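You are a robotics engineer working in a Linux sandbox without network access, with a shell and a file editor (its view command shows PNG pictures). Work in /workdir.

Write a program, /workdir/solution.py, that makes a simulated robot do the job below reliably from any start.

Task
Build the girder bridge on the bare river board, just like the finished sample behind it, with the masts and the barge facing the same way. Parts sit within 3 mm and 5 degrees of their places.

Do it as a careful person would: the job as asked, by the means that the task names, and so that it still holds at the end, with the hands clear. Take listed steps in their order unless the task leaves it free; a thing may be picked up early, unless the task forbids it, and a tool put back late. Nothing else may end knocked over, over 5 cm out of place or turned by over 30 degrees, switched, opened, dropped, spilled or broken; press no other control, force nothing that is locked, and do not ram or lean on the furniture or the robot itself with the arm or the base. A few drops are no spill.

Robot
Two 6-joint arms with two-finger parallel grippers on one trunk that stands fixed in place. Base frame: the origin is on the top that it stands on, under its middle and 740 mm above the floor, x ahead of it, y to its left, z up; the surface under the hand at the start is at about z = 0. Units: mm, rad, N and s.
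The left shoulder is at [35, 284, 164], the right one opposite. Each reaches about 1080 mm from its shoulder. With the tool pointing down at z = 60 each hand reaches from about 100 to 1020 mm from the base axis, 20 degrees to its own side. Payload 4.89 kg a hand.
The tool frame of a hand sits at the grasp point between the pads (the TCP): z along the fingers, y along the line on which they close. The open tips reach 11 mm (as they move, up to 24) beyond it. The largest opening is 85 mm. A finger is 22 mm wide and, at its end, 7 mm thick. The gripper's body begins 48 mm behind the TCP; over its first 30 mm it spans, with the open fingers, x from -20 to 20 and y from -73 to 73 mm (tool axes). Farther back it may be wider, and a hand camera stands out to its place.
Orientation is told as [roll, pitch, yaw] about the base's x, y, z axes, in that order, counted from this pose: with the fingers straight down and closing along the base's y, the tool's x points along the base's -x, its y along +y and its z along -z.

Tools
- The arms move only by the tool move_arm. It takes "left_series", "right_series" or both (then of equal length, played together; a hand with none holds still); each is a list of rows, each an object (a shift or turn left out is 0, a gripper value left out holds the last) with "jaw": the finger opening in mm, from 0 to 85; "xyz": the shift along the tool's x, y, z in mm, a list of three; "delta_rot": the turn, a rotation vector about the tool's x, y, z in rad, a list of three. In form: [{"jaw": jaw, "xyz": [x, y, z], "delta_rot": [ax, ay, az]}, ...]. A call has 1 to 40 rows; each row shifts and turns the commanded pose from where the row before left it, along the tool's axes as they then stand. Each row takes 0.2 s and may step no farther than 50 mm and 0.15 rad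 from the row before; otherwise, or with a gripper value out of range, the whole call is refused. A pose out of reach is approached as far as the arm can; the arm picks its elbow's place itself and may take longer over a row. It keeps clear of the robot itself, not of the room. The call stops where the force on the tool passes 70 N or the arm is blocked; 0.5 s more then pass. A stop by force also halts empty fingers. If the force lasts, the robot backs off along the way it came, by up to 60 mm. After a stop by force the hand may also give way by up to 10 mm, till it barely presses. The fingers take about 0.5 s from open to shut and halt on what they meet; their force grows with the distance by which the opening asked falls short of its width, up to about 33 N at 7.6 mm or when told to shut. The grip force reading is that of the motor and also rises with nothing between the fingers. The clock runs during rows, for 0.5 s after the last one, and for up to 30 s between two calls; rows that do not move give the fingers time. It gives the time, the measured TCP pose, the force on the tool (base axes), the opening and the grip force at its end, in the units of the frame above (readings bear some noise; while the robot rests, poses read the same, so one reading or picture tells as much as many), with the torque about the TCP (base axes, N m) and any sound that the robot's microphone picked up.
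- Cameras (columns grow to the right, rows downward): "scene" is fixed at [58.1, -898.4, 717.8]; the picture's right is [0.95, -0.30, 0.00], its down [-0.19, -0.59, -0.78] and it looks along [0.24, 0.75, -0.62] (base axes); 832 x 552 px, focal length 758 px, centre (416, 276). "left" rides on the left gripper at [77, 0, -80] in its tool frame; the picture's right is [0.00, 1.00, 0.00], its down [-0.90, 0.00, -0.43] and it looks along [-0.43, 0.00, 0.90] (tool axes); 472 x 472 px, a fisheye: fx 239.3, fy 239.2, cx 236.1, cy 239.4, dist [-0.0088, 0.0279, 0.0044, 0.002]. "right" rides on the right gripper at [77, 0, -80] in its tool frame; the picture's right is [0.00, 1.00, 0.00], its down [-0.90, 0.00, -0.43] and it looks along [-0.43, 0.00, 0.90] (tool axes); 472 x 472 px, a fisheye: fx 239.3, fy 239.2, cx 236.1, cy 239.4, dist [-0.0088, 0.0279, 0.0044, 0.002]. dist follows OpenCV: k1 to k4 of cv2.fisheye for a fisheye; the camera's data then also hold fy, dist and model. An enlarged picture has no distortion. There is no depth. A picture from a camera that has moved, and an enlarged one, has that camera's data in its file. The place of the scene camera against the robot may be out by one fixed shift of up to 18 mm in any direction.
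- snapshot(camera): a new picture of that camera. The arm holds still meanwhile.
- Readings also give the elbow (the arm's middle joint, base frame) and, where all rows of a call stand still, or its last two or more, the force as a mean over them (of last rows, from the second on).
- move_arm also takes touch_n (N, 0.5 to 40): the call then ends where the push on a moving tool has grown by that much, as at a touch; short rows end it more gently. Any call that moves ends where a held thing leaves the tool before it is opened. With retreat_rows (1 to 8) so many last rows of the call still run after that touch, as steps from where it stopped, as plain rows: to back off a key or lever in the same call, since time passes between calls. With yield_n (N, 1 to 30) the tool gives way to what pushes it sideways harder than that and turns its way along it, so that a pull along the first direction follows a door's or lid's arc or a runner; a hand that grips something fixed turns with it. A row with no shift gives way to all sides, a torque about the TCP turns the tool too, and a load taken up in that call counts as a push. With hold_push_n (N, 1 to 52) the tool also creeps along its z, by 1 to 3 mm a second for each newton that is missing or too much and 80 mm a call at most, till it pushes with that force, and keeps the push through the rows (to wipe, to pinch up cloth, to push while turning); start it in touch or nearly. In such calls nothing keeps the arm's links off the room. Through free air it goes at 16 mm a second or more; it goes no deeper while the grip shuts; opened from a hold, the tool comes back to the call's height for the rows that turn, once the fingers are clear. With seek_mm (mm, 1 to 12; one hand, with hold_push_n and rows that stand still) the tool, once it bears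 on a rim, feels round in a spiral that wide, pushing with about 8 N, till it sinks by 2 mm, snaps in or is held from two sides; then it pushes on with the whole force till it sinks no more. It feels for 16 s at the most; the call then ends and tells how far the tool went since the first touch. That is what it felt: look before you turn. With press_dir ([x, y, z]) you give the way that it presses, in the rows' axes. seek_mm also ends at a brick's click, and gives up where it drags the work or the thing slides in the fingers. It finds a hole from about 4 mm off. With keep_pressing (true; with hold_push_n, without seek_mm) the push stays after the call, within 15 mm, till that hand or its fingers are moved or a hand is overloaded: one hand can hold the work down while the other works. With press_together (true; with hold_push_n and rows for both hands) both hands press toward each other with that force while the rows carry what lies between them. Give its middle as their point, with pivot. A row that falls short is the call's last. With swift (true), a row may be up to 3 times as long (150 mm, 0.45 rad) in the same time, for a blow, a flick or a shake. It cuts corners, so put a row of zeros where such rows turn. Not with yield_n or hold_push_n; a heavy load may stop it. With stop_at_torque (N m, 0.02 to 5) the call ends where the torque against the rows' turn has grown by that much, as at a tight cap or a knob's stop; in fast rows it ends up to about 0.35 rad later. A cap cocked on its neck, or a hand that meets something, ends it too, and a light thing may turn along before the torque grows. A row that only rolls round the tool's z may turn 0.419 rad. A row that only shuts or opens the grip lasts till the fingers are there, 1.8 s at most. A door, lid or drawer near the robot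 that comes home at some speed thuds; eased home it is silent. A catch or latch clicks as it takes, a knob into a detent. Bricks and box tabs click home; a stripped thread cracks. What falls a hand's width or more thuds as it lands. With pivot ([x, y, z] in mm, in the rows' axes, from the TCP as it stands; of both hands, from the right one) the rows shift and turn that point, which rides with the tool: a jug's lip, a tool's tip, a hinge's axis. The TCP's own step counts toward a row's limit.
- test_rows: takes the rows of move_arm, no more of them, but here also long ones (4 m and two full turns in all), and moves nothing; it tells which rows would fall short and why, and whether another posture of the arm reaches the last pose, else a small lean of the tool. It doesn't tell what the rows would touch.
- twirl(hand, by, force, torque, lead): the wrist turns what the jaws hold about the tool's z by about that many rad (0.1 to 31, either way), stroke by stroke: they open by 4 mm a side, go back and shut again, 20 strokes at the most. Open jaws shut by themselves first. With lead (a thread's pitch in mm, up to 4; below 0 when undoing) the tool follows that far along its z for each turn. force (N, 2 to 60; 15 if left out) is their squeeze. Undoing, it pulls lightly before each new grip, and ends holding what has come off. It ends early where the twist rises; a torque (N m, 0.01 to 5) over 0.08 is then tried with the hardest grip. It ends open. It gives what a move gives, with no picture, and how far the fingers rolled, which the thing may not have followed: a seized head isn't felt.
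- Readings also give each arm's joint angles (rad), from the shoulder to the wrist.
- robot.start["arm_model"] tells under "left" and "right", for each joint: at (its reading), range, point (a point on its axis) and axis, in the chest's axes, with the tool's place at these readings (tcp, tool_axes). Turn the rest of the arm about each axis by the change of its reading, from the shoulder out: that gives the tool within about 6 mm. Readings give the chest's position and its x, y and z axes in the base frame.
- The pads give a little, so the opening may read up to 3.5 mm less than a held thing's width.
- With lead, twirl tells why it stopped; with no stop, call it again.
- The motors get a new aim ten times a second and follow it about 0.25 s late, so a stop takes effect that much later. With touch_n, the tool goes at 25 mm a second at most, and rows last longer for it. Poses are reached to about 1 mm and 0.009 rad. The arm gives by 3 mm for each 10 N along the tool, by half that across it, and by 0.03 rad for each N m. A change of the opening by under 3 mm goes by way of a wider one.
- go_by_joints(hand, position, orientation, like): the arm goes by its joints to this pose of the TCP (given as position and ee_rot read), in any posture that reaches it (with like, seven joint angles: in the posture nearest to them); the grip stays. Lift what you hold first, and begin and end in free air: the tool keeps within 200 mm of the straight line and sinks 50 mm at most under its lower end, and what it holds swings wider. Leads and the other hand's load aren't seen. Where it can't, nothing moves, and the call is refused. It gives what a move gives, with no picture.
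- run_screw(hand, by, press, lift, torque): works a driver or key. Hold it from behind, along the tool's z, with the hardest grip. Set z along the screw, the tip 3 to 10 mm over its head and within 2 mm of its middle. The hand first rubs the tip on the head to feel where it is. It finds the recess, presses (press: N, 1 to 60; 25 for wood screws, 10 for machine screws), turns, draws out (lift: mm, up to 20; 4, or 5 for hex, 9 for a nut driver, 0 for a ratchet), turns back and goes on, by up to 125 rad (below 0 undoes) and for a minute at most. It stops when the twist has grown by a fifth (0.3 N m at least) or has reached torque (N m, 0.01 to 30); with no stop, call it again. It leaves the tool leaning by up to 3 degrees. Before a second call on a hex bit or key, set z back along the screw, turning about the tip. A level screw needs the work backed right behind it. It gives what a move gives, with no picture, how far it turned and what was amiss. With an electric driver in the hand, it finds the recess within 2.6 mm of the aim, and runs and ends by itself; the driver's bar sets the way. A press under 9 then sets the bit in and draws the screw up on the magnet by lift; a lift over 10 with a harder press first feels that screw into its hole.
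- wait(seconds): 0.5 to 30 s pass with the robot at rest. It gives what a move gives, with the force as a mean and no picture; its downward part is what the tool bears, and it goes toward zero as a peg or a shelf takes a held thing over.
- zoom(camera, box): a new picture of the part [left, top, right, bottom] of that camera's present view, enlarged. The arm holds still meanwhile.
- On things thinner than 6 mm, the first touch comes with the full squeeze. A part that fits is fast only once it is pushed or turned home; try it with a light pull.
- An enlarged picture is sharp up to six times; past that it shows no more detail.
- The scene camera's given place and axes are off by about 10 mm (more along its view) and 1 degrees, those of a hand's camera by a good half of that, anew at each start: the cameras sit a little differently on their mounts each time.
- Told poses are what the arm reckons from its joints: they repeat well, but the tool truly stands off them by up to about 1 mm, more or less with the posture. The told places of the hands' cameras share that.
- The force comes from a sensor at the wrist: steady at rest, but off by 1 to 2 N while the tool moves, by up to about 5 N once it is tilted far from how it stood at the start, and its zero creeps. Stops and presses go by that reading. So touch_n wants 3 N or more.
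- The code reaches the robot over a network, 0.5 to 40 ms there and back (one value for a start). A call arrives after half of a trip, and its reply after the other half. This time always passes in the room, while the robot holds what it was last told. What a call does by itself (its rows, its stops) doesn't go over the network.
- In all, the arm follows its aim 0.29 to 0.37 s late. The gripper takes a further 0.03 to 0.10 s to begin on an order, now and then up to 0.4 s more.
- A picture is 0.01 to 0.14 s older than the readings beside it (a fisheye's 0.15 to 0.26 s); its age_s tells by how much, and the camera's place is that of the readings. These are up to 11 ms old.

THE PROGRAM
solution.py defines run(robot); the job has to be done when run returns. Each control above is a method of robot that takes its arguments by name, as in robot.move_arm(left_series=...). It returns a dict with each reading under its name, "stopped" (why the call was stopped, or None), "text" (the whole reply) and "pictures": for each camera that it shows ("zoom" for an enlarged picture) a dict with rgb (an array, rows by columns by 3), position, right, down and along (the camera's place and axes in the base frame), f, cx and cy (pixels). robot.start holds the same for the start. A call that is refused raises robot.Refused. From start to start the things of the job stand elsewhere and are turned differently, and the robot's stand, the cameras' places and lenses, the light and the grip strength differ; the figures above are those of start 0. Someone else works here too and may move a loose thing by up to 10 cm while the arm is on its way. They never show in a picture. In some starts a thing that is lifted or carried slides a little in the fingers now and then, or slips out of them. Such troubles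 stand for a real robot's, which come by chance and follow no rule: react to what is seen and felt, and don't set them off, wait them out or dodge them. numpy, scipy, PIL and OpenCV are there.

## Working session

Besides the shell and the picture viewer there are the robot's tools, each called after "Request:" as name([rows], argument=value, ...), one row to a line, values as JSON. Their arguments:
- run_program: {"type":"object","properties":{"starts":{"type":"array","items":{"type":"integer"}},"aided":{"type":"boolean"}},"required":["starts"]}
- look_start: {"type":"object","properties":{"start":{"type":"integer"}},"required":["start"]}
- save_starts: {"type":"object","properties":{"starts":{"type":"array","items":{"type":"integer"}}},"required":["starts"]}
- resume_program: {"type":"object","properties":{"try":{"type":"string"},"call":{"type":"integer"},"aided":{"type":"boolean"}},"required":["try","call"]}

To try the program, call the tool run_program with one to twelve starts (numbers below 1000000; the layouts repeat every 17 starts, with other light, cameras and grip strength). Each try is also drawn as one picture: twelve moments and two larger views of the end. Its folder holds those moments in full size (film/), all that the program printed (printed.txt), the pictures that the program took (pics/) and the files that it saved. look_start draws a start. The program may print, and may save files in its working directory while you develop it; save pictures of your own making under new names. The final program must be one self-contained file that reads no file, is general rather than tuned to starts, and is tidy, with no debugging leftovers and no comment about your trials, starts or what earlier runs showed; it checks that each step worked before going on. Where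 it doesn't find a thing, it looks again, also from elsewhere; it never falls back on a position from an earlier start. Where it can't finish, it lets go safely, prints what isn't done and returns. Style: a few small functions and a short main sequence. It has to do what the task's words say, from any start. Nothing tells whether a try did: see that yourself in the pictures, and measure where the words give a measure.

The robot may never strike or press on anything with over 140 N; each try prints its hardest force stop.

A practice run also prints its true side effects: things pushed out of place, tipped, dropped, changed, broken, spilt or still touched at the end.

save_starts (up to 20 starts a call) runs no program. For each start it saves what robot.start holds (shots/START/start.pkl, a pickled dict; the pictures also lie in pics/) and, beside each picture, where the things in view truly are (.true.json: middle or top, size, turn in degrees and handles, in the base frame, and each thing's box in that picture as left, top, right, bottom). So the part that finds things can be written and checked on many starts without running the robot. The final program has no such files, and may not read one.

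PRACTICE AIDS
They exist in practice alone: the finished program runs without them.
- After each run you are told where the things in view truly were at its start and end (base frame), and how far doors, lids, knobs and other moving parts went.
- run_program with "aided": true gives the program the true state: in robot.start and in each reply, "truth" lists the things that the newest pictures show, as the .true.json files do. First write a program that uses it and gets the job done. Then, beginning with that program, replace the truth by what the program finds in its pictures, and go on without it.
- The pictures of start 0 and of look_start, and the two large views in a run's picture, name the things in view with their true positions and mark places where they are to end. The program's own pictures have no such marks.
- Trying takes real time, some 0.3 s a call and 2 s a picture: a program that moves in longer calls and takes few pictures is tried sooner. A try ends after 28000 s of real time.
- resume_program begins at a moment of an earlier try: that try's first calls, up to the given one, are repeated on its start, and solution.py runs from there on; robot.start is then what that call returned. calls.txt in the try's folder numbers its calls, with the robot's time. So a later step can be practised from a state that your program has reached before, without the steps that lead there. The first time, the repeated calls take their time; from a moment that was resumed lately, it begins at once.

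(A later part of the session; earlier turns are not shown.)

View /workdir/runs/016_start5/film.png

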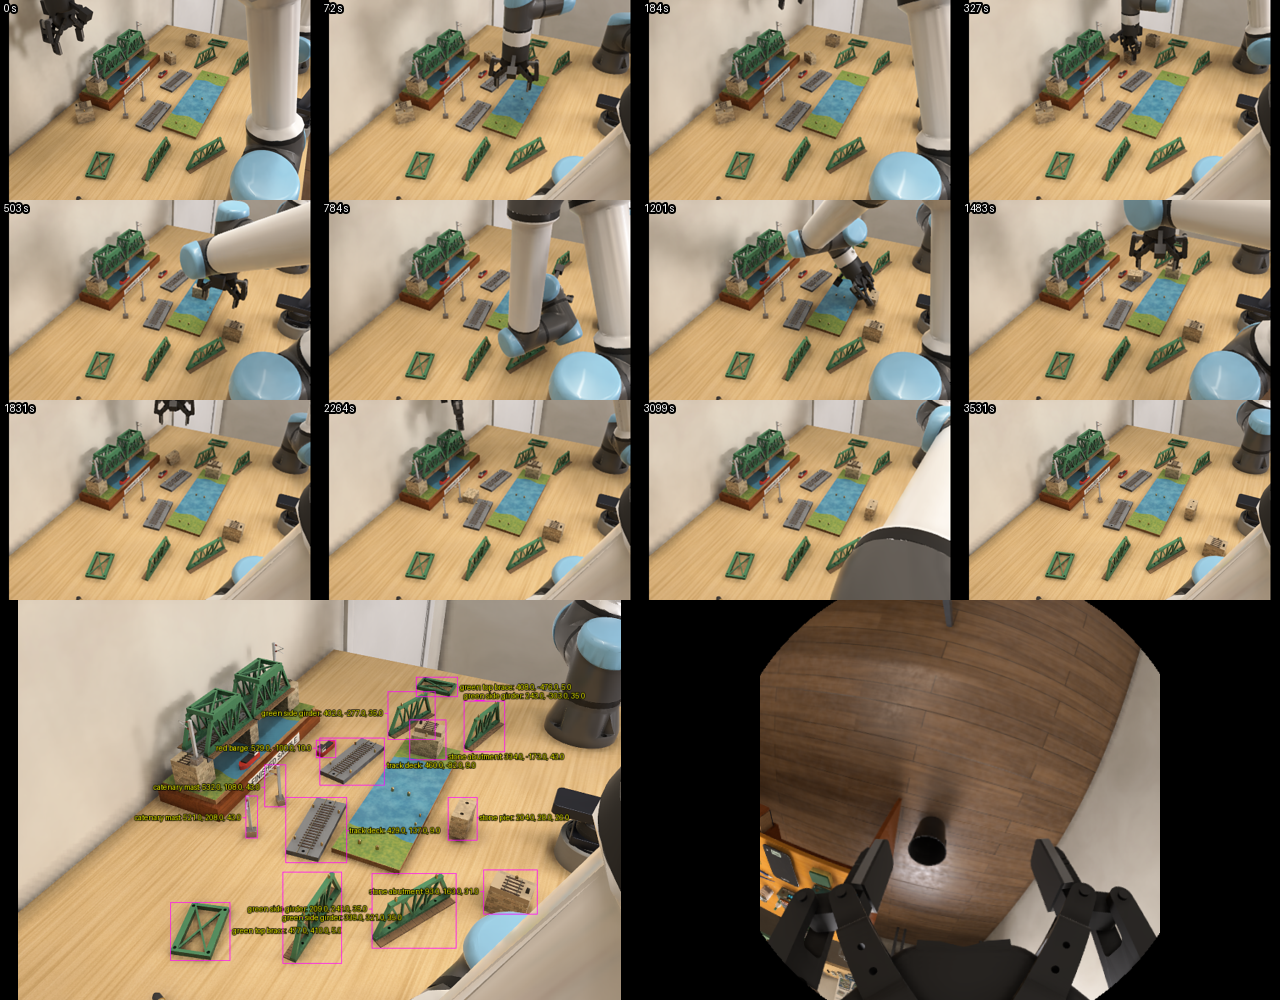

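```bash
cd /workdir; ls; wc -l src/*.py dev/*; cat src/p1_geom.py src/p2_kit.py
```

```text
dev
pics
runs
shots
solution.py
src
start0
   179 src/p1_geom.py
   127 src/p2_kit.py
   189 src/p3_fit.py
    88 src/p3b_find.py
    75 src/p3c_fallen.py
   183 src/p4_hand.py
   155 src/p5_bench.py
   174 src/p6_survey.py
   138 src/p7_grips.py
   262 src/p8_job.py
    76 src/p9_main.py
    61 dev/base.py
     5 dev/build.sh
    70 dev/dims.py
    45 dev/env.py
    64 dev/hooks.py
    11 dev/lay.py
    12 dev/mont.py
    44 dev/pmodels.py
    16 dev/rec1.py
    40 dev/rec2.py
    11 dev/rec3.py
    26 dev/rect.py
     5 dev/resume.sh
    35 dev/sample.py
     8 dev/showex.py
    38 dev/sift_ba.py
  2137 total
"""Builds the girder bridge on the river board, guided by the hand cameras.

Every part is known as a set of convex solids.  Parts are found by colour, then measured by
fitting the edges of their models to enlarged pictures: on the table, in the hand and in place.
Units are mm, rad and N; poses are 4 x 4 matrices in the robot's base frame.
"""
import contextlib
import functools
import itertools
from dataclasses import dataclass, replace

import cv2
import numpy as np
from scipy import ndimage
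from scipy.optimize import least_squares
from scipy.spatial import ConvexHull
from scipy.spatial.transform import Rotation


# ---------------------------------------------------------------- poses

def pose(x=0.0, y=0.0, z=0.0, yaw=0.0, pitch=0.0, roll=0.0):
    T = np.eye(4)
    if yaw or pitch or roll:
        T[:3, :3] = Rotation.from_euler("xyz", [roll, pitch, yaw]).as_matrix()
    T[:3, 3] = x, y, z
    return T


def twist(step):
    """The pose for a shift and a rotation vector."""
    T = pose(*step[:3])
    T[:3, :3] = Rotation.from_rotvec(step[3:]).as_matrix()
    return T


def untwist(T):
    return np.r_[T[:3, 3], Rotation.from_matrix(T[:3, :3]).as_rotvec()]


def apply(T, points):
    return np.asarray(points) @ T[:3, :3].T + T[:3, 3]


def unit(v):
    return v / np.maximum(np.linalg.norm(v, axis=-1, keepdims=True), 1e-9)


def yaw_of(T):
    return np.arctan2(-T[0, 1], T[1, 1])


def gap(A, B):
    """Distance and angle between two poses."""
    step = untwist(inv(A) @ B)
    return np.linalg.norm(step[:3]), np.linalg.norm(step[3:])


def tilt_of(T):
    return np.arccos(np.clip(T[2, 2], -1, 1))


def wrap(angle):
    return (angle + np.pi) % (2 * np.pi) - np.pi


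inv = np.linalg.inv


# ---------------------------------------------------------------- shapes

def both(half):
    return -half, half


def box(xs, ys, zs, paint):
    return np.array(list(itertools.product(xs, ys, zs)), float), paint


def prism(outline, zs, paint):
    return np.array([(x, y, z) for x, y in outline for z in zs], float), paint


def plate(outline, ys, paint):
    """An upright prism, its outline given in x and z."""
    return np.array([(x, y, z) for x, z in outline for y in ys], float), paint


def strut(a, b, width):
    """The outline of a strip from a to b."""
    side = unit(np.array([a[1] - b[1], b[0] - a[0]], float)) * width / 2
    return [np.add(end, sign * side) for end in (a, b) for sign in (-1, 1)]


def ring(x, y, z, radius, sides=12):
    turns = (np.arange(sides) + 0.5) * 2 * np.pi / sides
    return [(x + radius * np.cos(a), y + radius * np.sin(a), z) for a in turns]


def post(radius, height):
    return np.array(ring(0, 0, 0, radius) + ring(0, 0, height, radius)), "robot"


def peg(x, y, z, radius, height, sides=12, paint="metal"):
    tapered = [(0, radius), (height - 1.4, radius), (height, 0.65 * radius)]
    return np.array([p for up, r in tapered for p in ring(x, y, z + up, r, sides)]), paint


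def hole(x, y, z, radius):
    return np.array(ring(x, y, z - 0.1, radius) + ring(x, y, z + 0.02, radius)), "dark"


def rod(a, b, radius, paint):
    """A round bar in the plane x = 0, its ends given in y and z."""
    side = unit(np.array([0, a[1] - b[1], b[0] - a[0]], float))
    return np.array([np.r_[0, end] + [u, 0, 0] + v * side
                     for end in (a, b) for u, v, _ in ring(0, 0, 0, radius)]), paint


class Shape:
    """Convex solids, with their edges cut into short pieces."""

    def __init__(self, solids, piece=6.0):
        self.solids = solids
        self.paints = np.array([paint for _, paint in solids])
        corners = np.vstack([points for points, _ in solids])
        self.low, self.high = corners.min(0), corners.max(0)
        self.middle = (self.low + self.high) / 2
        self.centres = np.array([(p.min(0) + p.max(0)) / 2 for p, _ in solids])
        self.radii = np.array([np.linalg.norm(np.ptp(p, axis=0)) / 2 for p, _ in solids])
        self.planes = np.tile([0, 0, 0, -1.0], (len(solids), 26, 1))
        pieces = []
        for k, (points, _) in enumerate(solids):
            hull = ConvexHull(points)
            faces = np.unique(hull.equations.round(5), axis=0)
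            self.planes[k, :len(faces)] = faces
            for i, j in zip(*np.nonzero(hull.neighbors > np.arange(hull.nsimplex)[:, None])):
                n, m = hull.equations[[i, hull.neighbors[i, j]], :3]
                if n @ m < 0.9999:
                    a, b = points[np.delete(hull.simplices[i], j)]
                    count = int(np.ceil(np.linalg.norm(b - a) / piece))
                    pieces += [(a + (b - a) * (c + 0.5) / count, (b - a) / count, n, m)
                               for c in range(count)]
        self.mids, self.spans, self.left, self.right = np.array(pieces).transpose(1, 0, 2)

    def filling(self):
        """Points spread through the solids that have the first one's paint."""
        main = self.paints == self.paints[0]
        corners = np.vstack([points for points, _ in itertools.compress(self.solids, main)])
        points = np.random.default_rng(0).uniform(corners.min(0), corners.max(0), (3000, 3))
        return points[self.distances(points, main) < 0][:120]

    def distances(self, points, which=slice(None)):
        """About how far points lie outside the solids."""
        solids = [faces[faces[:, :3].any(1)] for faces in self.planes[which]]
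        return np.min([(faces[:, :3] @ points.T + faces[:, 3:]).max(0) for faces in solids], 0)

    def cast(self, T, eye, rays):
        """Where unit rays from the eye first meet the shape at T: range, normal and paint."""
        eye, rays = apply(inv(T), eye), rays @ T[:3, :3]
        towards = self.centres - eye
        along = rays @ towards.T
        ray, solid = np.nonzero((towards ** 2).sum(1) - along ** 2 < self.radii ** 2)
        slope = np.einsum("ijk,ik->ij", self.planes[solid, :, :3], rays[ray])
        height = (self.planes[:, :, :3] @ eye + self.planes[:, :, 3])[solid]
        cross = -height / np.where(abs(slope) < 1e-9, 1e-9, slope)
        entries = np.where(slope < -1e-9, cross, 0)
        near, face = entries.max(1), entries.argmax(1)
        hits = np.flatnonzero((near > 0) & (near < np.where(slope >= -1e-9, cross, 1e9).min(1)))
        hits = hits[np.argsort(-near[hits])]
        reach, normal = np.full(len(rays), 1e6), np.zeros((len(rays), 3))
        paint = np.full(len(rays), "", "U8")
        reach[ray[hits]] = near[hits]
        normal[ray[hits]] = self.planes[solid[hits], face[hits], :3] @ T[:3, :3].T
        paint[ray[hits]] = self.paints[solid[hits]]
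        return reach, normal, paint



# ---------------------------------------------------------------- the kit

@dataclass(eq=False)
class Kind:
    """A sort of part, with its origin in its underside.

    holes: x and y of the holes that take pegs.
    grips: from above; x and z of the fingertips, the yaw of the hand and the width held.
    pinches: from any side; a point between two faces, the axis across them and the width held.
    yaws: the turns that leave the part as it is.
    """
    name: str
    shape: Shape
    holes: list = ()
    grips: list = ()
    pinches: list = ()
    yaws: tuple = (0.0,)


def track(xs, z, ties):
    return ([box((x - 1.4, x + 1.4), both(13.6), (z, z + 0.7), "brown") for x in ties]
            + [box(xs, (y - 0.67, y + 0.67), (z + 0.7, z + 2.6), "metal") for y in both(8.78)])


def half_truss(s):
    """The bars, gussets, peg and hole on one side of a girder's middle."""
    bars = [((23, 7), (23, 57), 2.4, 1.8), ((0, 5), (22.8, 58), 2.8, 1.8),
            ((22.6, 5), (47, 58), 2.8, 1.8), ((71.3, 4), (46, 58), 5.3, 3.4)]
    gussets = [((8, 8), (5, 14)), ((7, 56.4), (5, 51))]
    return ([plate(np.multiply(strut(a, b, width), (s, 1)), both(half), "green")
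             for a, b, width, half in bars]
            + [plate([(23 * s + x, z) for half, z in rows for x in both(half)], both(2.3), "green")
               for rows in gussets]
            + [peg(38 * s, 0, 62, 1.9, 7), hole(45 * s, 0, 8, 2.3)])


BOARD = Kind("river board", Shape(
    [box((132 * s, 187 * s), both(57), (9, 10), "grass") for s in both(1)]
    + [box(both(189.9), both(59.7), (0, 12), "river")]
    + [peg(x, y, 12, 2.9, 8) for x in (-160, 0, 160) for y in (-10, 22)]
    + [peg(x, -48, 12, 1.8, 6) for x in (-75, -49)]))
PIER = Kind("pier", Shape(
    [box(both(14.3), both(28.3), (0, 44), "stone")] + [peg(x, 0, 44, 2.5, 8) for x in both(7.5)]),
    holes=[(0, -16), (0, 16)], grips=[(0, 22, 0, 56.6), (0, 22, np.pi / 2, 28.6)],
    pinches=[((0, 0, 22), 1, 56.6), ((0, 0, 22), 0, 28.6)], yaws=(0, np.pi))
ABUTMENT = Kind("abutment", Shape(
    [box(both(24.2), both(28.25), (0, 44), "stone"), box((-8, 24), both(28), (44, 54), "stone"),
     peg(-16.5, 0, 44, 2.5, 8), peg(10, 21, 54, 3.54, 8, 4, "dark")]
    + track((-8, 24), 54, -5.5 + 6.92 * np.arange(5))),
    holes=[(0, -16), (0, 16)], grips=[(0, 26, 0, 56.5), (0, 24, np.pi / 2, 48.4)],
    pinches=[((0, 0, 26), 1, 56.5), ((0, 0, 24), 0, 48.4)])
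DECK = Kind("deck", Shape(
    [box(both(75), both(29), (0, 10), "grey")] + [hole(x, 0, 10, 2.8) for x in both(68)]
    + [peg(x, y, 10, 1.95, 7) for x in both(45) for y in both(24.5)]
    + track(both(75), 10, [x for i in range(9) for x in both(2.5 + 6.93 * i)])),
    holes=[(-68, 0), (68, 0)], grips=[(x, 1.2, 0, 58) for x in (0, -22, 22)],
    pinches=[((x, 0, 5), 1, 58) for x in (-22, 22, -55, 55)]
    + [((x, y, 5), 2, 10) for x in both(20) for y in both(22)], yaws=(0, np.pi))
GIRDER = Kind("girder", Shape(
    [box(both(73), both(4.5), (0, 8), "green"), box(both(50), both(3.5), (56.4, 62), "green"),
     box(both(70.6), (-16, -4.5), (0, 2.7), "brown"), box(both(1.2), both(1.8), (7, 57), "green")]
    + half_truss(-1) + half_truss(1)),
    holes=[(-45, 0), (45, 0)], grips=[(x, 48, 0, 7) for x in (0, -20, 20)],
    pinches=[((x, 0, z), axis, width) for z, axis, width in ((31, 2, 62), (59, 1, 7)) for x in (-22, 22, 0)])
BRACE = Kind("brace", Shape(
    [box(both(44), (20 * s, 29 * s), (0, 9), "green") for s in both(1)]
    + [box((39 * s, 44 * s), both(20), (0, 9), "green") for s in both(1)]
    + [prism(strut((-38.7, -y), (38.7, y), 3), (5, 8), "green") for y in both(21.5)]
    + [hole(x, y, 9, 2.5) for x in both(38) for y in both(24.5)]),
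    holes=[(x, y) for x in both(38) for y in both(24.5)],
    grips=[(x, 1.2, 0, 58) for x in (0, -18, 18)],
    pinches=[((x, 0, 4.5), 1, 58) for x in both(25)]
    + [((x, y, 4.5), 2, 9) for x in both(20) for y in both(24.5)], yaws=(0, np.pi))
MAST = Kind("mast", Shape(
    [box(both(9), both(7), (0, 13), "grey"), box(both(2.5), both(2.5), (13, 86), "grey"),
     rod((0, 82.4), (-25.2, 78), 0.8, "grey"), rod((0, 65), (-25.2, 78), 0.8, "grey"),
     rod((-4, 81.7), (-8, 81), 1.6, "red"), rod((-4, 67.1), (-8, 69.1), 1.6, "red")]),
    holes=[(0, 0)], grips=[(0, 61, np.pi / 2, 5)],
    pinches=[((0, 0, z), axis, 5) for z in (32, 50) for axis in (0, 1)]
    + [((0, 0, 6.5), 0, 18), ((0, 0, 6.5), 1, 14), ((0, 0, 78), 0, 5)])
BARGE = Kind("barge", Shape(
    [prism([(31.6, 0)] + [(x, y) for x, half in ((-28.3, 6), (-25.2, 9), (19.3, 9), (27.3, 5))
                          for y in both(half)], (0, 9), "red"),
     box((-10.7, 18.6), both(6.4), (9, 11.7), "dark"), box((-24.3, -10.7), both(6.5), (9, 18), "grey"),
     box((-24.8, -10.2), both(7.2), (18, 19.2), "dark")]),
    holes=[(-13, 0), (13, 0)],
    grips=[(0, 1.2, 0, 18), (-14, 1.2, 0, 18), (11, 1.2, 0, 18), (1.65, 1.2, np.pi / 2, 59.9)],
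    pinches=[((-19, 0, 9.6), 2, 19.2), ((13, 0, 5.85), 2, 11.7), ((-19, 0, 4.5), 1, 18), ((13, 0, 4.5), 1, 18),
             ((1.65, 0, 4.5), 0, 59.9)])
KINDS = DECK, ABUTMENT, GIRDER, BRACE, PIER, BARGE, MAST


@dataclass(eq=False)
class Part:
    """A thing in the room; seat is its pose on the board, supports are the parts under it."""
    kind: Kind
    T: np.ndarray = None
    seat: np.ndarray = None
    supports: list = ()


def design(board):
    """The places of the bridge's parts, in the order of building."""
    def place(kind, on, offset, *supports):
        return Part(kind, None, on.seat @ offset, supports or [on])

    barge, pier = place(BARGE, board, pose(-62, -48, 12, np.pi)), place(PIER, board, pose(0, 6, 12))
    abutments = [place(ABUTMENT, board, pose(x, 6, 12, yaw)) for x, yaw in ((160, 0), (-160, np.pi))]
    decks = [place(DECK, end, pose(-84.5, 0, 44), end, pier) for end in abutments]
    spans = [[place(GIRDER, deck, pose(0, y, 10, yaw)) for y, yaw in ((-24.5, 0), (24.5, np.pi))]
             for deck in decks]
    braces = [place(BRACE, deck, pose(z=72), *span) for deck, span in zip(decks, spans)]
    masts = [place(MAST, end, pose(10, 21, 54)) for end in abutments]
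    return [pier, *abutments, barge, *decks, *spans[0], *spans[1], *braces, *masts]


def assembly(name, bodies):
    """Several (shape, pose) pairs as one thing."""
    return Kind(name, Shape([(apply(T, points), paint) for shape, T in bodies for points, paint in shape.solids]))


ON_PLINTH = pose(z=30)
SAMPLE = assembly("finished sample", [
    *[(place.kind.shape, ON_PLINTH @ place.seat) for place in design(Part(BOARD, seat=pose()))[::-1]
      if place.kind not in (BARGE, MAST)],
    (BOARD.shape, ON_PLINTH), (Shape([box(both(198), both(69), (0, 30), "red")]), pose())])
```

```bash
cd /workdir; cat src/p3_fit.py src/p3b_find.py src/p3c_fallen.py
```

```text
# ---------------------------------------------------------------- measuring by edges

HUES = {"wood": (0, 0), "stone": (-0.04, 0.11), "grey": (-0.15, 0.32), "green": (-0.45, 0.03),
        "red": (0.55, 0.12), "grass": (-0.3, -0.35), "water": (-0.45, 0.6)}


@dataclass
class View:
    """A picture without distortion, taken by a hand with its TCP at tool, past what blocks it."""
    rgb: np.ndarray
    f: float
    centre: np.ndarray
    hand: "Hand"
    tool: np.ndarray
    blocking: list

    @property
    def T(self):
        return self.tool @ self.hand.mount

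    def project(self, points):
        local = apply(inv(self.T), points)
        return self.centre + self.f * local[..., :2] / np.maximum(local[..., 2:], 1.0)

    def holds(self, pixels, margin=0):
        return ((pixels >= margin) & (pixels < np.array(self.rgb.shape[1::-1]) - 1 - margin)).all(-1)

    def sample(self, pixels):
        if not pixels.size:
            return np.zeros((*pixels.shape[:2], 3))
        return cv2.remap(self.rgb, pixels.astype(np.float32), None, cv2.INTER_LINEAR,
                         borderMode=cv2.BORDER_REPLICATE)

    def covered(self, bodies):
        """The pixels that show one of several (shape, pose) pairs."""
        mask = np.zeros(self.rgb.shape[:2], np.uint8)
        for shape, T in bodies:
            for points, _ in shape.solids:
                outline = cv2.convexHull(np.rint(self.project(apply(T, points))).astype(np.int32))
                cv2.fillConvexPoly(mask, outline, 1)
        return mask > 0

    def shows(self, part, others):
        """Whether most of a part is in the picture and not behind other things."""
        points, eye = apply(part.T, part.kind.shape.filling), self.T[:3, 3]
        reach = cast_all([*others, *self.blocking], eye, unit(points - eye))[0]
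        return np.mean(self.holds(self.project(points), 8) & (reach > np.linalg.norm(points - eye, axis=1))) > 0.75

    def hues(self):
        """For each pixel the index of the nearest of HUES, which count from the table's own colour."""
        logs = np.log(cv2.GaussianBlur(self.rgb, (0, 0), 1) + 4)
        hue, wood = logs[..., ::2] - logs[..., 1:2], np.array([0.2, -0.45])
        for radius in (0.2, 0.1, 0.05, 0.05):
            weights = self.rgb[..., 1] ** 2 * np.exp(-((hue - wood) ** 2).sum(2) / radius ** 2) + 1e-6
            wood = np.tensordot(weights, hue, 2) / weights.sum()
        distances = [((hue - wood - offset) ** 2).sum(2) for offset in HUES.values()]
        return np.argmin(distances, 0).astype(np.uint8)


def cast_all(bodies, eye, rays):
    """The nearest hit of each ray among several (shape, pose) pairs."""
    reach, normal, paint = map(np.array, zip(*[shape.cast(T, eye, rays) for shape, T in bodies]))
    first = reach.argmin(0), np.arange(len(rays))
    return reach[first], normal[first], paint[first]


def visible_edges(shape, T, view, others):
    """Indices of the edge pieces of a shape that should show in a view."""
    eye = view.T[:3, 3]
    sight = unit(shape.mids - apply(inv(T), eye))
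    left, right = (shape.left * sight).sum(1) < 0, (shape.right * sight).sum(1) < 0
    sharp = (shape.left * shape.right).sum(1) < 0.8
    keep = np.flatnonzero(((left != right) | (left & sharp))
                          & view.holds(view.project(apply(T, shape.mids)), 4))
    to_edge = apply(T, shape.mids[keep]) - eye
    aside = 0.15 * unit(np.cross(to_edge, shape.spans[keep] @ T[:3, :3].T))
    rays = unit(np.vstack([to_edge + aside, to_edge - aside]))
    reach, normal, paint = [a.reshape(2, len(keep), *a.shape[1:])
                            for a in cast_all([(shape, T), *others, *view.blocking], eye, rays)]
    distinct = ((paint[0] != paint[1]) | ((normal[0] * normal[1]).sum(1) < 0.9)
                | (abs(reach[0] - reach[1]) > 3))
    return keep[distinct & (abs(reach.min(0) - np.linalg.norm(to_edge, axis=1)) < 1.2)]


class Edges:
    """The colour steps that a view shows across a shape's edges, up to reach mm off."""

    def __init__(self, shape, T, view, others, reach):
        pieces = visible_edges(shape, T, view, others)
        self.view, self.points = view, apply(T, shape.mids[pieces])
        self.scale = view.f / np.linalg.norm(apply(T, shape.middle) - view.T[:3, 3])
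        spans = shape.spans[pieces] @ T[:3, :3].T
        run = view.project(self.points + spans / 2) - view.project(self.points - spans / 2)
        self.across = unit(run[:, ::-1] * [1, -1])
        self.weights = np.minimum(np.linalg.norm(run, axis=1) / self.scale / 5, 1)
        self.reach = int(reach * self.scale) + 3
        offsets = np.arange(-self.reach - 2, self.reach + 3)
        line = view.project(self.points)[:, None] + offsets[:, None] * self.across[:, None]
        colours = np.mean([view.sample(line + t * run[:, None])
                           for t in np.linspace(-0.42, 0.42, 9)], 0)
        step = (ndimage.gaussian_filter1d(colours, 0.9, axis=1, order=1)
                / (ndimage.gaussian_filter1d(colours, 3.0, axis=1) + 12))
        light = step.mean(2, keepdims=True)
        size = np.sqrt(light[..., 0] ** 2 + 6 * ((step - light) ** 2).sum(2))
        before, here, after = size[:, 1:-3], size[:, 2:-2], size[:, 3:-1]
        peak = (here > before) & (here >= after)
        self.offsets = offsets[2:-2] + peak * (after - before) / (
            2 * abs(2 * here - before - after) + 1e-9)
        self.strengths = peak * here ** 2 / (here ** 2 + 0.025 ** 2)

    def slopes(self, frame):
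        """How far the pieces move across themselves, in pixels, for a twist in a frame."""
        local = apply(inv(self.view.T), self.points)
        push = np.c_[self.across, -(self.across * local[:, :2]).sum(1) / local[:, 2]]
        push = self.view.f / local[:, 2:] * push @ self.view.T[:3, :3].T @ frame[:3, :3]
        return np.c_[push, np.cross(apply(inv(frame), self.points), push)]

    def votes(self, frame, twists, spread):
        """How well each of many twists lays the pieces on colour steps."""
        places = np.arange(-self.reach, self.reach + 1)
        bell = np.exp(-0.5 * ((places[:, None] - places) / max(spread * self.scale, 1)) ** 2)
        gains = np.minimum(self.strengths @ bell, 1) * self.weights[:, None]
        shifts = np.rint(twists @ self.slopes(frame).T).astype(int) + self.reach
        return gains[np.arange(len(gains)), shifts.clip(0, 2 * self.reach)].sum(1)

    def misses(self, spread):
        """For each piece, the offset of the steps near it and how sure they are."""
        near = self.strengths * np.exp(-0.5 * (self.offsets / max(spread * self.scale, 0.7)) ** 2)
        total = near.sum(1)
        return (near * self.offsets).sum(1) / (total + 1e-9), total / (total + 0.3) * self.weights


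SCATTER = np.random.default_rng(0).normal(size=(4000, 6)).clip(-2.3, 2.3)


def leeway(shape, slack, level=True):
    """The play of a thing that may be off by slack mm: on a level rest, or else in all ways."""
    turn = slack / max((shape.high - shape.middle)[:2 if level else 3])
    return np.array([slack, slack, 0.3, 0.001, 0.001, turn] if level else [slack] * 3 + [turn] * 3)


def fit(shape, T, views, others, play, frame=None):
    """The pose near T at which a shape's edges match the views, and the share that match.

    play tells how far it may be off in the axes of frame, as a twist.
    """
    frame = pose(*apply(T, shape.middle)) if frame is None else frame
    views = [view for view in views if view.holds(view.project(apply(T, shape.mids))).any()]
    slack = max(*play[:3], *play[3:] * np.linalg.norm(shape.high - shape.middle) / 2)
    wide = [Edges(shape, T, view, others, 4 * slack) for view in views]
    moved = np.zeros(6)
    for narrowing in (1, 0.3):
        twists = moved + narrowing * SCATTER * play
        votes = sum(edges.votes(frame, twists, 0.35 * narrowing * slack) for edges in wide)
        moved = twists[np.argmax(votes - ((twists / play) ** 2).sum(1) / 8)]
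    for spread in np.geomspace(max(slack / 5, 0.3), 0.2, 5):
        normal, pull, found, sought = np.diag(play ** -2.0), -moved / play ** 2, 0, 1e-9
        for view in views:
            edges = Edges(shape, frame @ twist(moved) @ inv(frame) @ T, view, others, 3 * spread)
            slopes, (offsets, sure) = edges.slopes(frame), edges.misses(spread)
            normal += slopes.T * sure @ slopes
            pull += slopes.T * sure @ offsets
            found, sought = found + sure.sum(), sought + 0.75 * edges.weights.sum()
        moved = moved + np.linalg.solve(normal, pull)
    return frame @ twist(moved) @ inv(frame) @ T, found / max(sought, 8)


def calibrate(hand, T, views):
    """Correct a camera's mount until its views of the board agree; gives the board's pose."""
    points, told = BOARD.shape.mids[::5], hand.mount
    doubt = np.array([10, 10, 1, 0.002, 0.002, 0.05, 8, 8, 8, 0.02, 0.02, 0.02])

    def errors(change, seen):
        hand.mount = told @ twist(change[6:])
        board = apply(T @ twist(change[:6]), points)
        return np.concatenate([change / doubt] + [(view.project(board) - pixels)[view.holds(pixels)].ravel()
                                                  for view, pixels in zip(views, seen)])

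    change = np.zeros(12)
    for slack in (9, 3, 1):
        play = slack * np.array([1, 1, 1, 0.002, 0.002, 0.003])
        poses = [fit(BOARD.shape, T @ twist(change[:6]), [view], [], play)[0] for view in views]
        seen = [view.project(apply(board, points)) for view, board in zip(views, poses)]
        change = least_squares(errors, change, args=[seen], loss="soft_l1", f_scale=0.5, x_scale=doubt).x
        hand.mount = told @ twist(change[6:])
    return T @ twist(change[:6])


# ---------------------------------------------------------------- finding by colour

GOOD_MATCH, SURE_MATCH = 0.62, 0.85


def hue_signs(shape, rest):
    """Points that show a certain hue where a shape lies at rest: inside it and round it."""
    inside = apply(rest, shape.filling)
    ways = np.array(ring(0, 0, 0, 1, 24))
    outline = apply(rest, shape.mids) * [1, 1, 0]
    rim = outline[(outline @ ways.T).argmax(0)] + 7 * ways
    rim = np.vstack([rim, (rim + np.roll(rim, 1, 0)) / 2])
    rim[:, 2] = np.resize([0, inside[:, 2].max()], len(rim))
    hues = [shape.cast(rest, point + [0, 0, 500], np.array([[0, 0, -1.0]]))[2][0] for point in inside]
    hues = ["grey" if (shape.paints[0], hue) == ("red", "dark") else shape.paints[0] for hue in hues]
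    return ([(point, hue, 0.6 / len(inside)) for point, hue in zip(inside, hues)]
            + [(point, "wood", 0.4 / len(rim)) for point in rim])


def hue_map(hue, z, views, masks, corner, cell, size):
    """A level map at a height: the share of the views that show a hue there."""
    plane = np.array([[cell, 0, corner[0]], [0, cell, corner[1]], [0, 0, z], [0, 0, 1]])
    tally = np.zeros((*size[::-1], 2), np.float32)
    for view, free in zip(views, masks):
        lens = np.array([[view.f, 0, view.centre[0]], [0, view.f, view.centre[1]], [0, 0, 1]])
        marks = np.dstack([(view.hues == list(HUES).index(hue)) & free, free]).astype(np.float32)
        tally += cv2.warpPerspective(marks, lens @ inv(view.T)[:3] @ plane, tuple(size),
                                     flags=cv2.INTER_LINEAR | cv2.WARP_INVERSE_MAP)
    return (tally[..., 0] + 0.03) / (tally[..., 1] + 0.1)


def guesses(kind, rest, views, others, centre, reach):
    """The places within reach of a centre that look like a kind, best first, each as its scored poses."""
    low, high = np.subtract(centre[:2], reach), np.add(centre[:2], reach)
    points, hues, weights = zip(*hue_signs(kind.shape, rest))
    radius = np.linalg.norm(np.array(points)[:, :2], axis=1).max()
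    cell = max(2.0, radius / 32)
    pad, (nx, ny) = int(radius / cell) + 1, np.ceil((high - low) / cell).astype(int)
    masks = [~view.covered([*others, *view.blocking]) for view in views]
    keys = [(hue, 4 * round(point[2] / 4)) for point, hue in zip(points, hues)]
    maps = {key: hue_map(*key, views, masks, low - pad * cell, cell, np.array([nx, ny]) + 2 * pad)
            for key in set(keys)}
    yaws = np.radians(np.arange(0, 360 / len(kind.yaws), 5))
    scores = np.zeros((len(yaws), ny, nx), np.float32)
    for score, yaw in zip(scores, yaws):
        cells = np.rint(apply(pose(yaw=yaw), points)[:, :2] / cell).astype(int) + pad
        for (i, j), key, weight in zip(cells, keys, weights):
            score += weight * maps[key][j:j + ny, i:i + nx]
    free = np.ones((ny, nx), np.float32)
    for shape, T in others:
        cv2.fillConvexPoly(free, cv2.convexHull(np.int32((apply(T, shape.mids)[:, :2] - low) / cell)), 0)
    scores *= free
    best = scores.max(0)
    while best.max() > 0.5:
        j, i = np.unravel_index(best.argmax(), best.shape)
        near = np.s_[max(j - 15, 0):j + 16, max(i - 15, 0):i + 16]
        poses = []
        for first in range(0, len(yaws), 6):
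            sector = scores[first:first + 6, near[0], near[1]]
            k, row, column = np.unravel_index(sector.argmax(), sector.shape)
            if sector.max() > best[j, i] - 0.08:
                spot = low + cell * np.array([near[1].start + column, near[0].start + row])
                poses.append((sector.max(), pose(*spot, 0, yaws[first + k]) @ rest))
        yield sorted(poses, key=lambda scored: -scored[0])
        best[near] = 0


def turned_right(kind, T, views, others, level=True):
    """Of a pose and its turns about the part's own axis, the one that fits best, and its match."""
    yaws = np.arange(0, 2 * np.pi / len(kind.yaws), np.pi / 6 if kind is MAST else np.pi)
    play = leeway(kind.shape, 2, level)
    return max((fit(kind.shape, T @ pose(yaw=yaw), views, others, play) for yaw in yaws),
               key=lambda result: result[1])


def find(kind, views, others, centre, reach):
    """The pose of the thing within reach of a centre that is most like a kind, or None."""
    best, best_worth = None, 0
    for poses in itertools.islice(guesses(kind, pose(), views, others, centre, reach), 5):
        for score, T in poses:
            if score + SURE_MATCH > best_worth:
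                T, match = fit(kind.shape, T, views, others, leeway(kind.shape, 4))
                if score + match > best_worth:
                    best, best_worth = T, score + match
    if best is not None:
        best, match = turned_right(kind, best, views, others)
        return best if match > GOOD_MATCH else None


# ---------------------------------------------------------------- finding a part that has fallen

CELL = 2.0


def new_matter(hues, views, others, low, size):
    """For each cell of a block of space, how surely the views show something new of these hues in it."""
    cells = (low + CELL * np.indices(size).reshape(3, -1).T).astype(np.float32)
    ayes, votes = np.zeros((2, len(cells)), np.float32)
    for view in views:
        eye, coarse = view.T[:3, 3], np.indices(np.add(view.rgb.shape[:2], 3) // 4)
        flat = (4 * coarse[::-1].reshape(2, -1).T + 1.5 - view.centre) / view.f
        rays = unit(np.c_[flat, np.ones(len(flat))]) @ view.T[:3, :3].T
        reach, _, paint = cast_all([*others, *view.blocking], eye, rays)
        free = ndimage.minimum_filter(np.where(np.isin(paint, hues), 0, reach).reshape(coarse.shape[1:]), 3)
        pixels = view.project(cells)
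        inside = np.flatnonzero(view.holds(pixels))
        columns, rows = np.rint(pixels[inside]).astype(int).T
        seen = np.linalg.norm(cells[inside] - eye, axis=1) < free[rows // 4, columns // 4] + 6
        votes[inside] += seen
        ayes[inside] += seen & np.isin(view.hues, [list(HUES).index(hue) for hue in hues])[rows, columns]
    return ((ayes + 0.2) / (votes + 0.5)).reshape(size) ** 2


def likeness(shape, matter, low, poses):
    """For many poses, how well a shape fills the new matter and leaves its surroundings bare."""
    inside = shape.filling[:80]
    shell = inside + 14 * unit(SCATTER[:len(inside), :3]) * SCATTER[:len(inside), 3:4].clip(-1, 1)
    shell = np.vstack([shell, shape.middle + (inside - shape.middle) * 1.5])
    shell = shell[shape.distances(shell) > 3]
    points = poses[:, :3, :3] @ np.vstack([inside, shell]).T + poses[:, :3, 3:] - low[:, None]
    values = ndimage.map_coordinates(matter, points.transpose(1, 0, 2) / CELL, order=0)
    return values[:, :len(inside)].mean(1) - 0.5 * values[:, len(inside):].mean(1)


def climb(shape, matter, low, poses, stride):
    """Improve each of many poses by ever smaller random steps; gives them, best first, with their scores."""
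    chance, pivot = np.random.default_rng(0), pose(*shape.filling.mean(0))
    scores = likeness(shape, matter, low, poses)
    for size in np.geomspace(stride, 0.7, 150):
        steps = chance.normal(size=(len(poses), 6)) * leeway(shape, size, level=False)
        steps *= chance.random(steps.shape) < 0.5
        moves = np.tile(np.eye(4), (len(poses), 1, 1))
        moves[:, :3, :3], moves[:, :3, 3] = Rotation.from_rotvec(steps[:, 3:]).as_matrix(), steps[:, :3]
        trials = poses @ pivot @ moves @ inv(pivot)
        gains = likeness(shape, matter, low, trials) - scores
        poses, scores = np.where(gains[:, None, None] > 0, trials, poses), scores + gains.clip(0)
    order = np.argsort(-scores)
    return poses[order], scores[order]


def locate(kind, views, others, centre, reach):
    """The pose of a part of a kind within reach of a centre, however it lies, or None."""
    shape, low, chance = kind.shape, np.r_[centre[:2] - reach, 0], np.random.default_rng(0)
    hues = ["red", "grey"] if kind is BARGE else [shape.paints[0]]
    matter = new_matter(hues, views, others, low, (int(2 * reach / CELL),) * 2 + (85,))
    cells = low + CELL * np.argwhere(matter > 0.5)
    if not len(cells):
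        return None
    matter = (matter + ndimage.gaussian_filter(matter, 1.5)) / 2
    poses = np.tile(np.eye(4), (20000, 1, 1))
    poses[:, :3, :3] = Rotation.random(len(poses), random_state=0).as_matrix()
    poses[:, :3, 3] = chance.choice(cells, len(poses)) - np.einsum(
        "ijk,ik->ij", poses[:, :3, :3], chance.choice(shape.filling, len(poses)))
    poses = poses[np.argsort(-likeness(shape, matter, low, poses))[:400]]
    rough, pivot = climb(shape, matter, low, poses, 10)[0][0], pose(*shape.filling.mean(0))
    turns = np.array([twist(np.r_[0, 0, 0, turn]) for turn in Rotation.create_group("O").as_rotvec()])
    poses, scores = climb(shape, matter, low, rough @ pivot @ turns @ inv(pivot), 3)
    fits = [fit(shape, T, views, others, leeway(shape, 2.5, level=False)) for T in poses[:8]]
    T = fits[np.argmax([match + score / 2 for (_, match), score in zip(fits, scores)])][0]
    T, match = turned_right(kind, T, views, others, level=False)
    note("  locate", kind.name, show(T), match, scores[:8], np.array([m for _, m in fits]))
    return T if match > GOOD_MATCH else None
```

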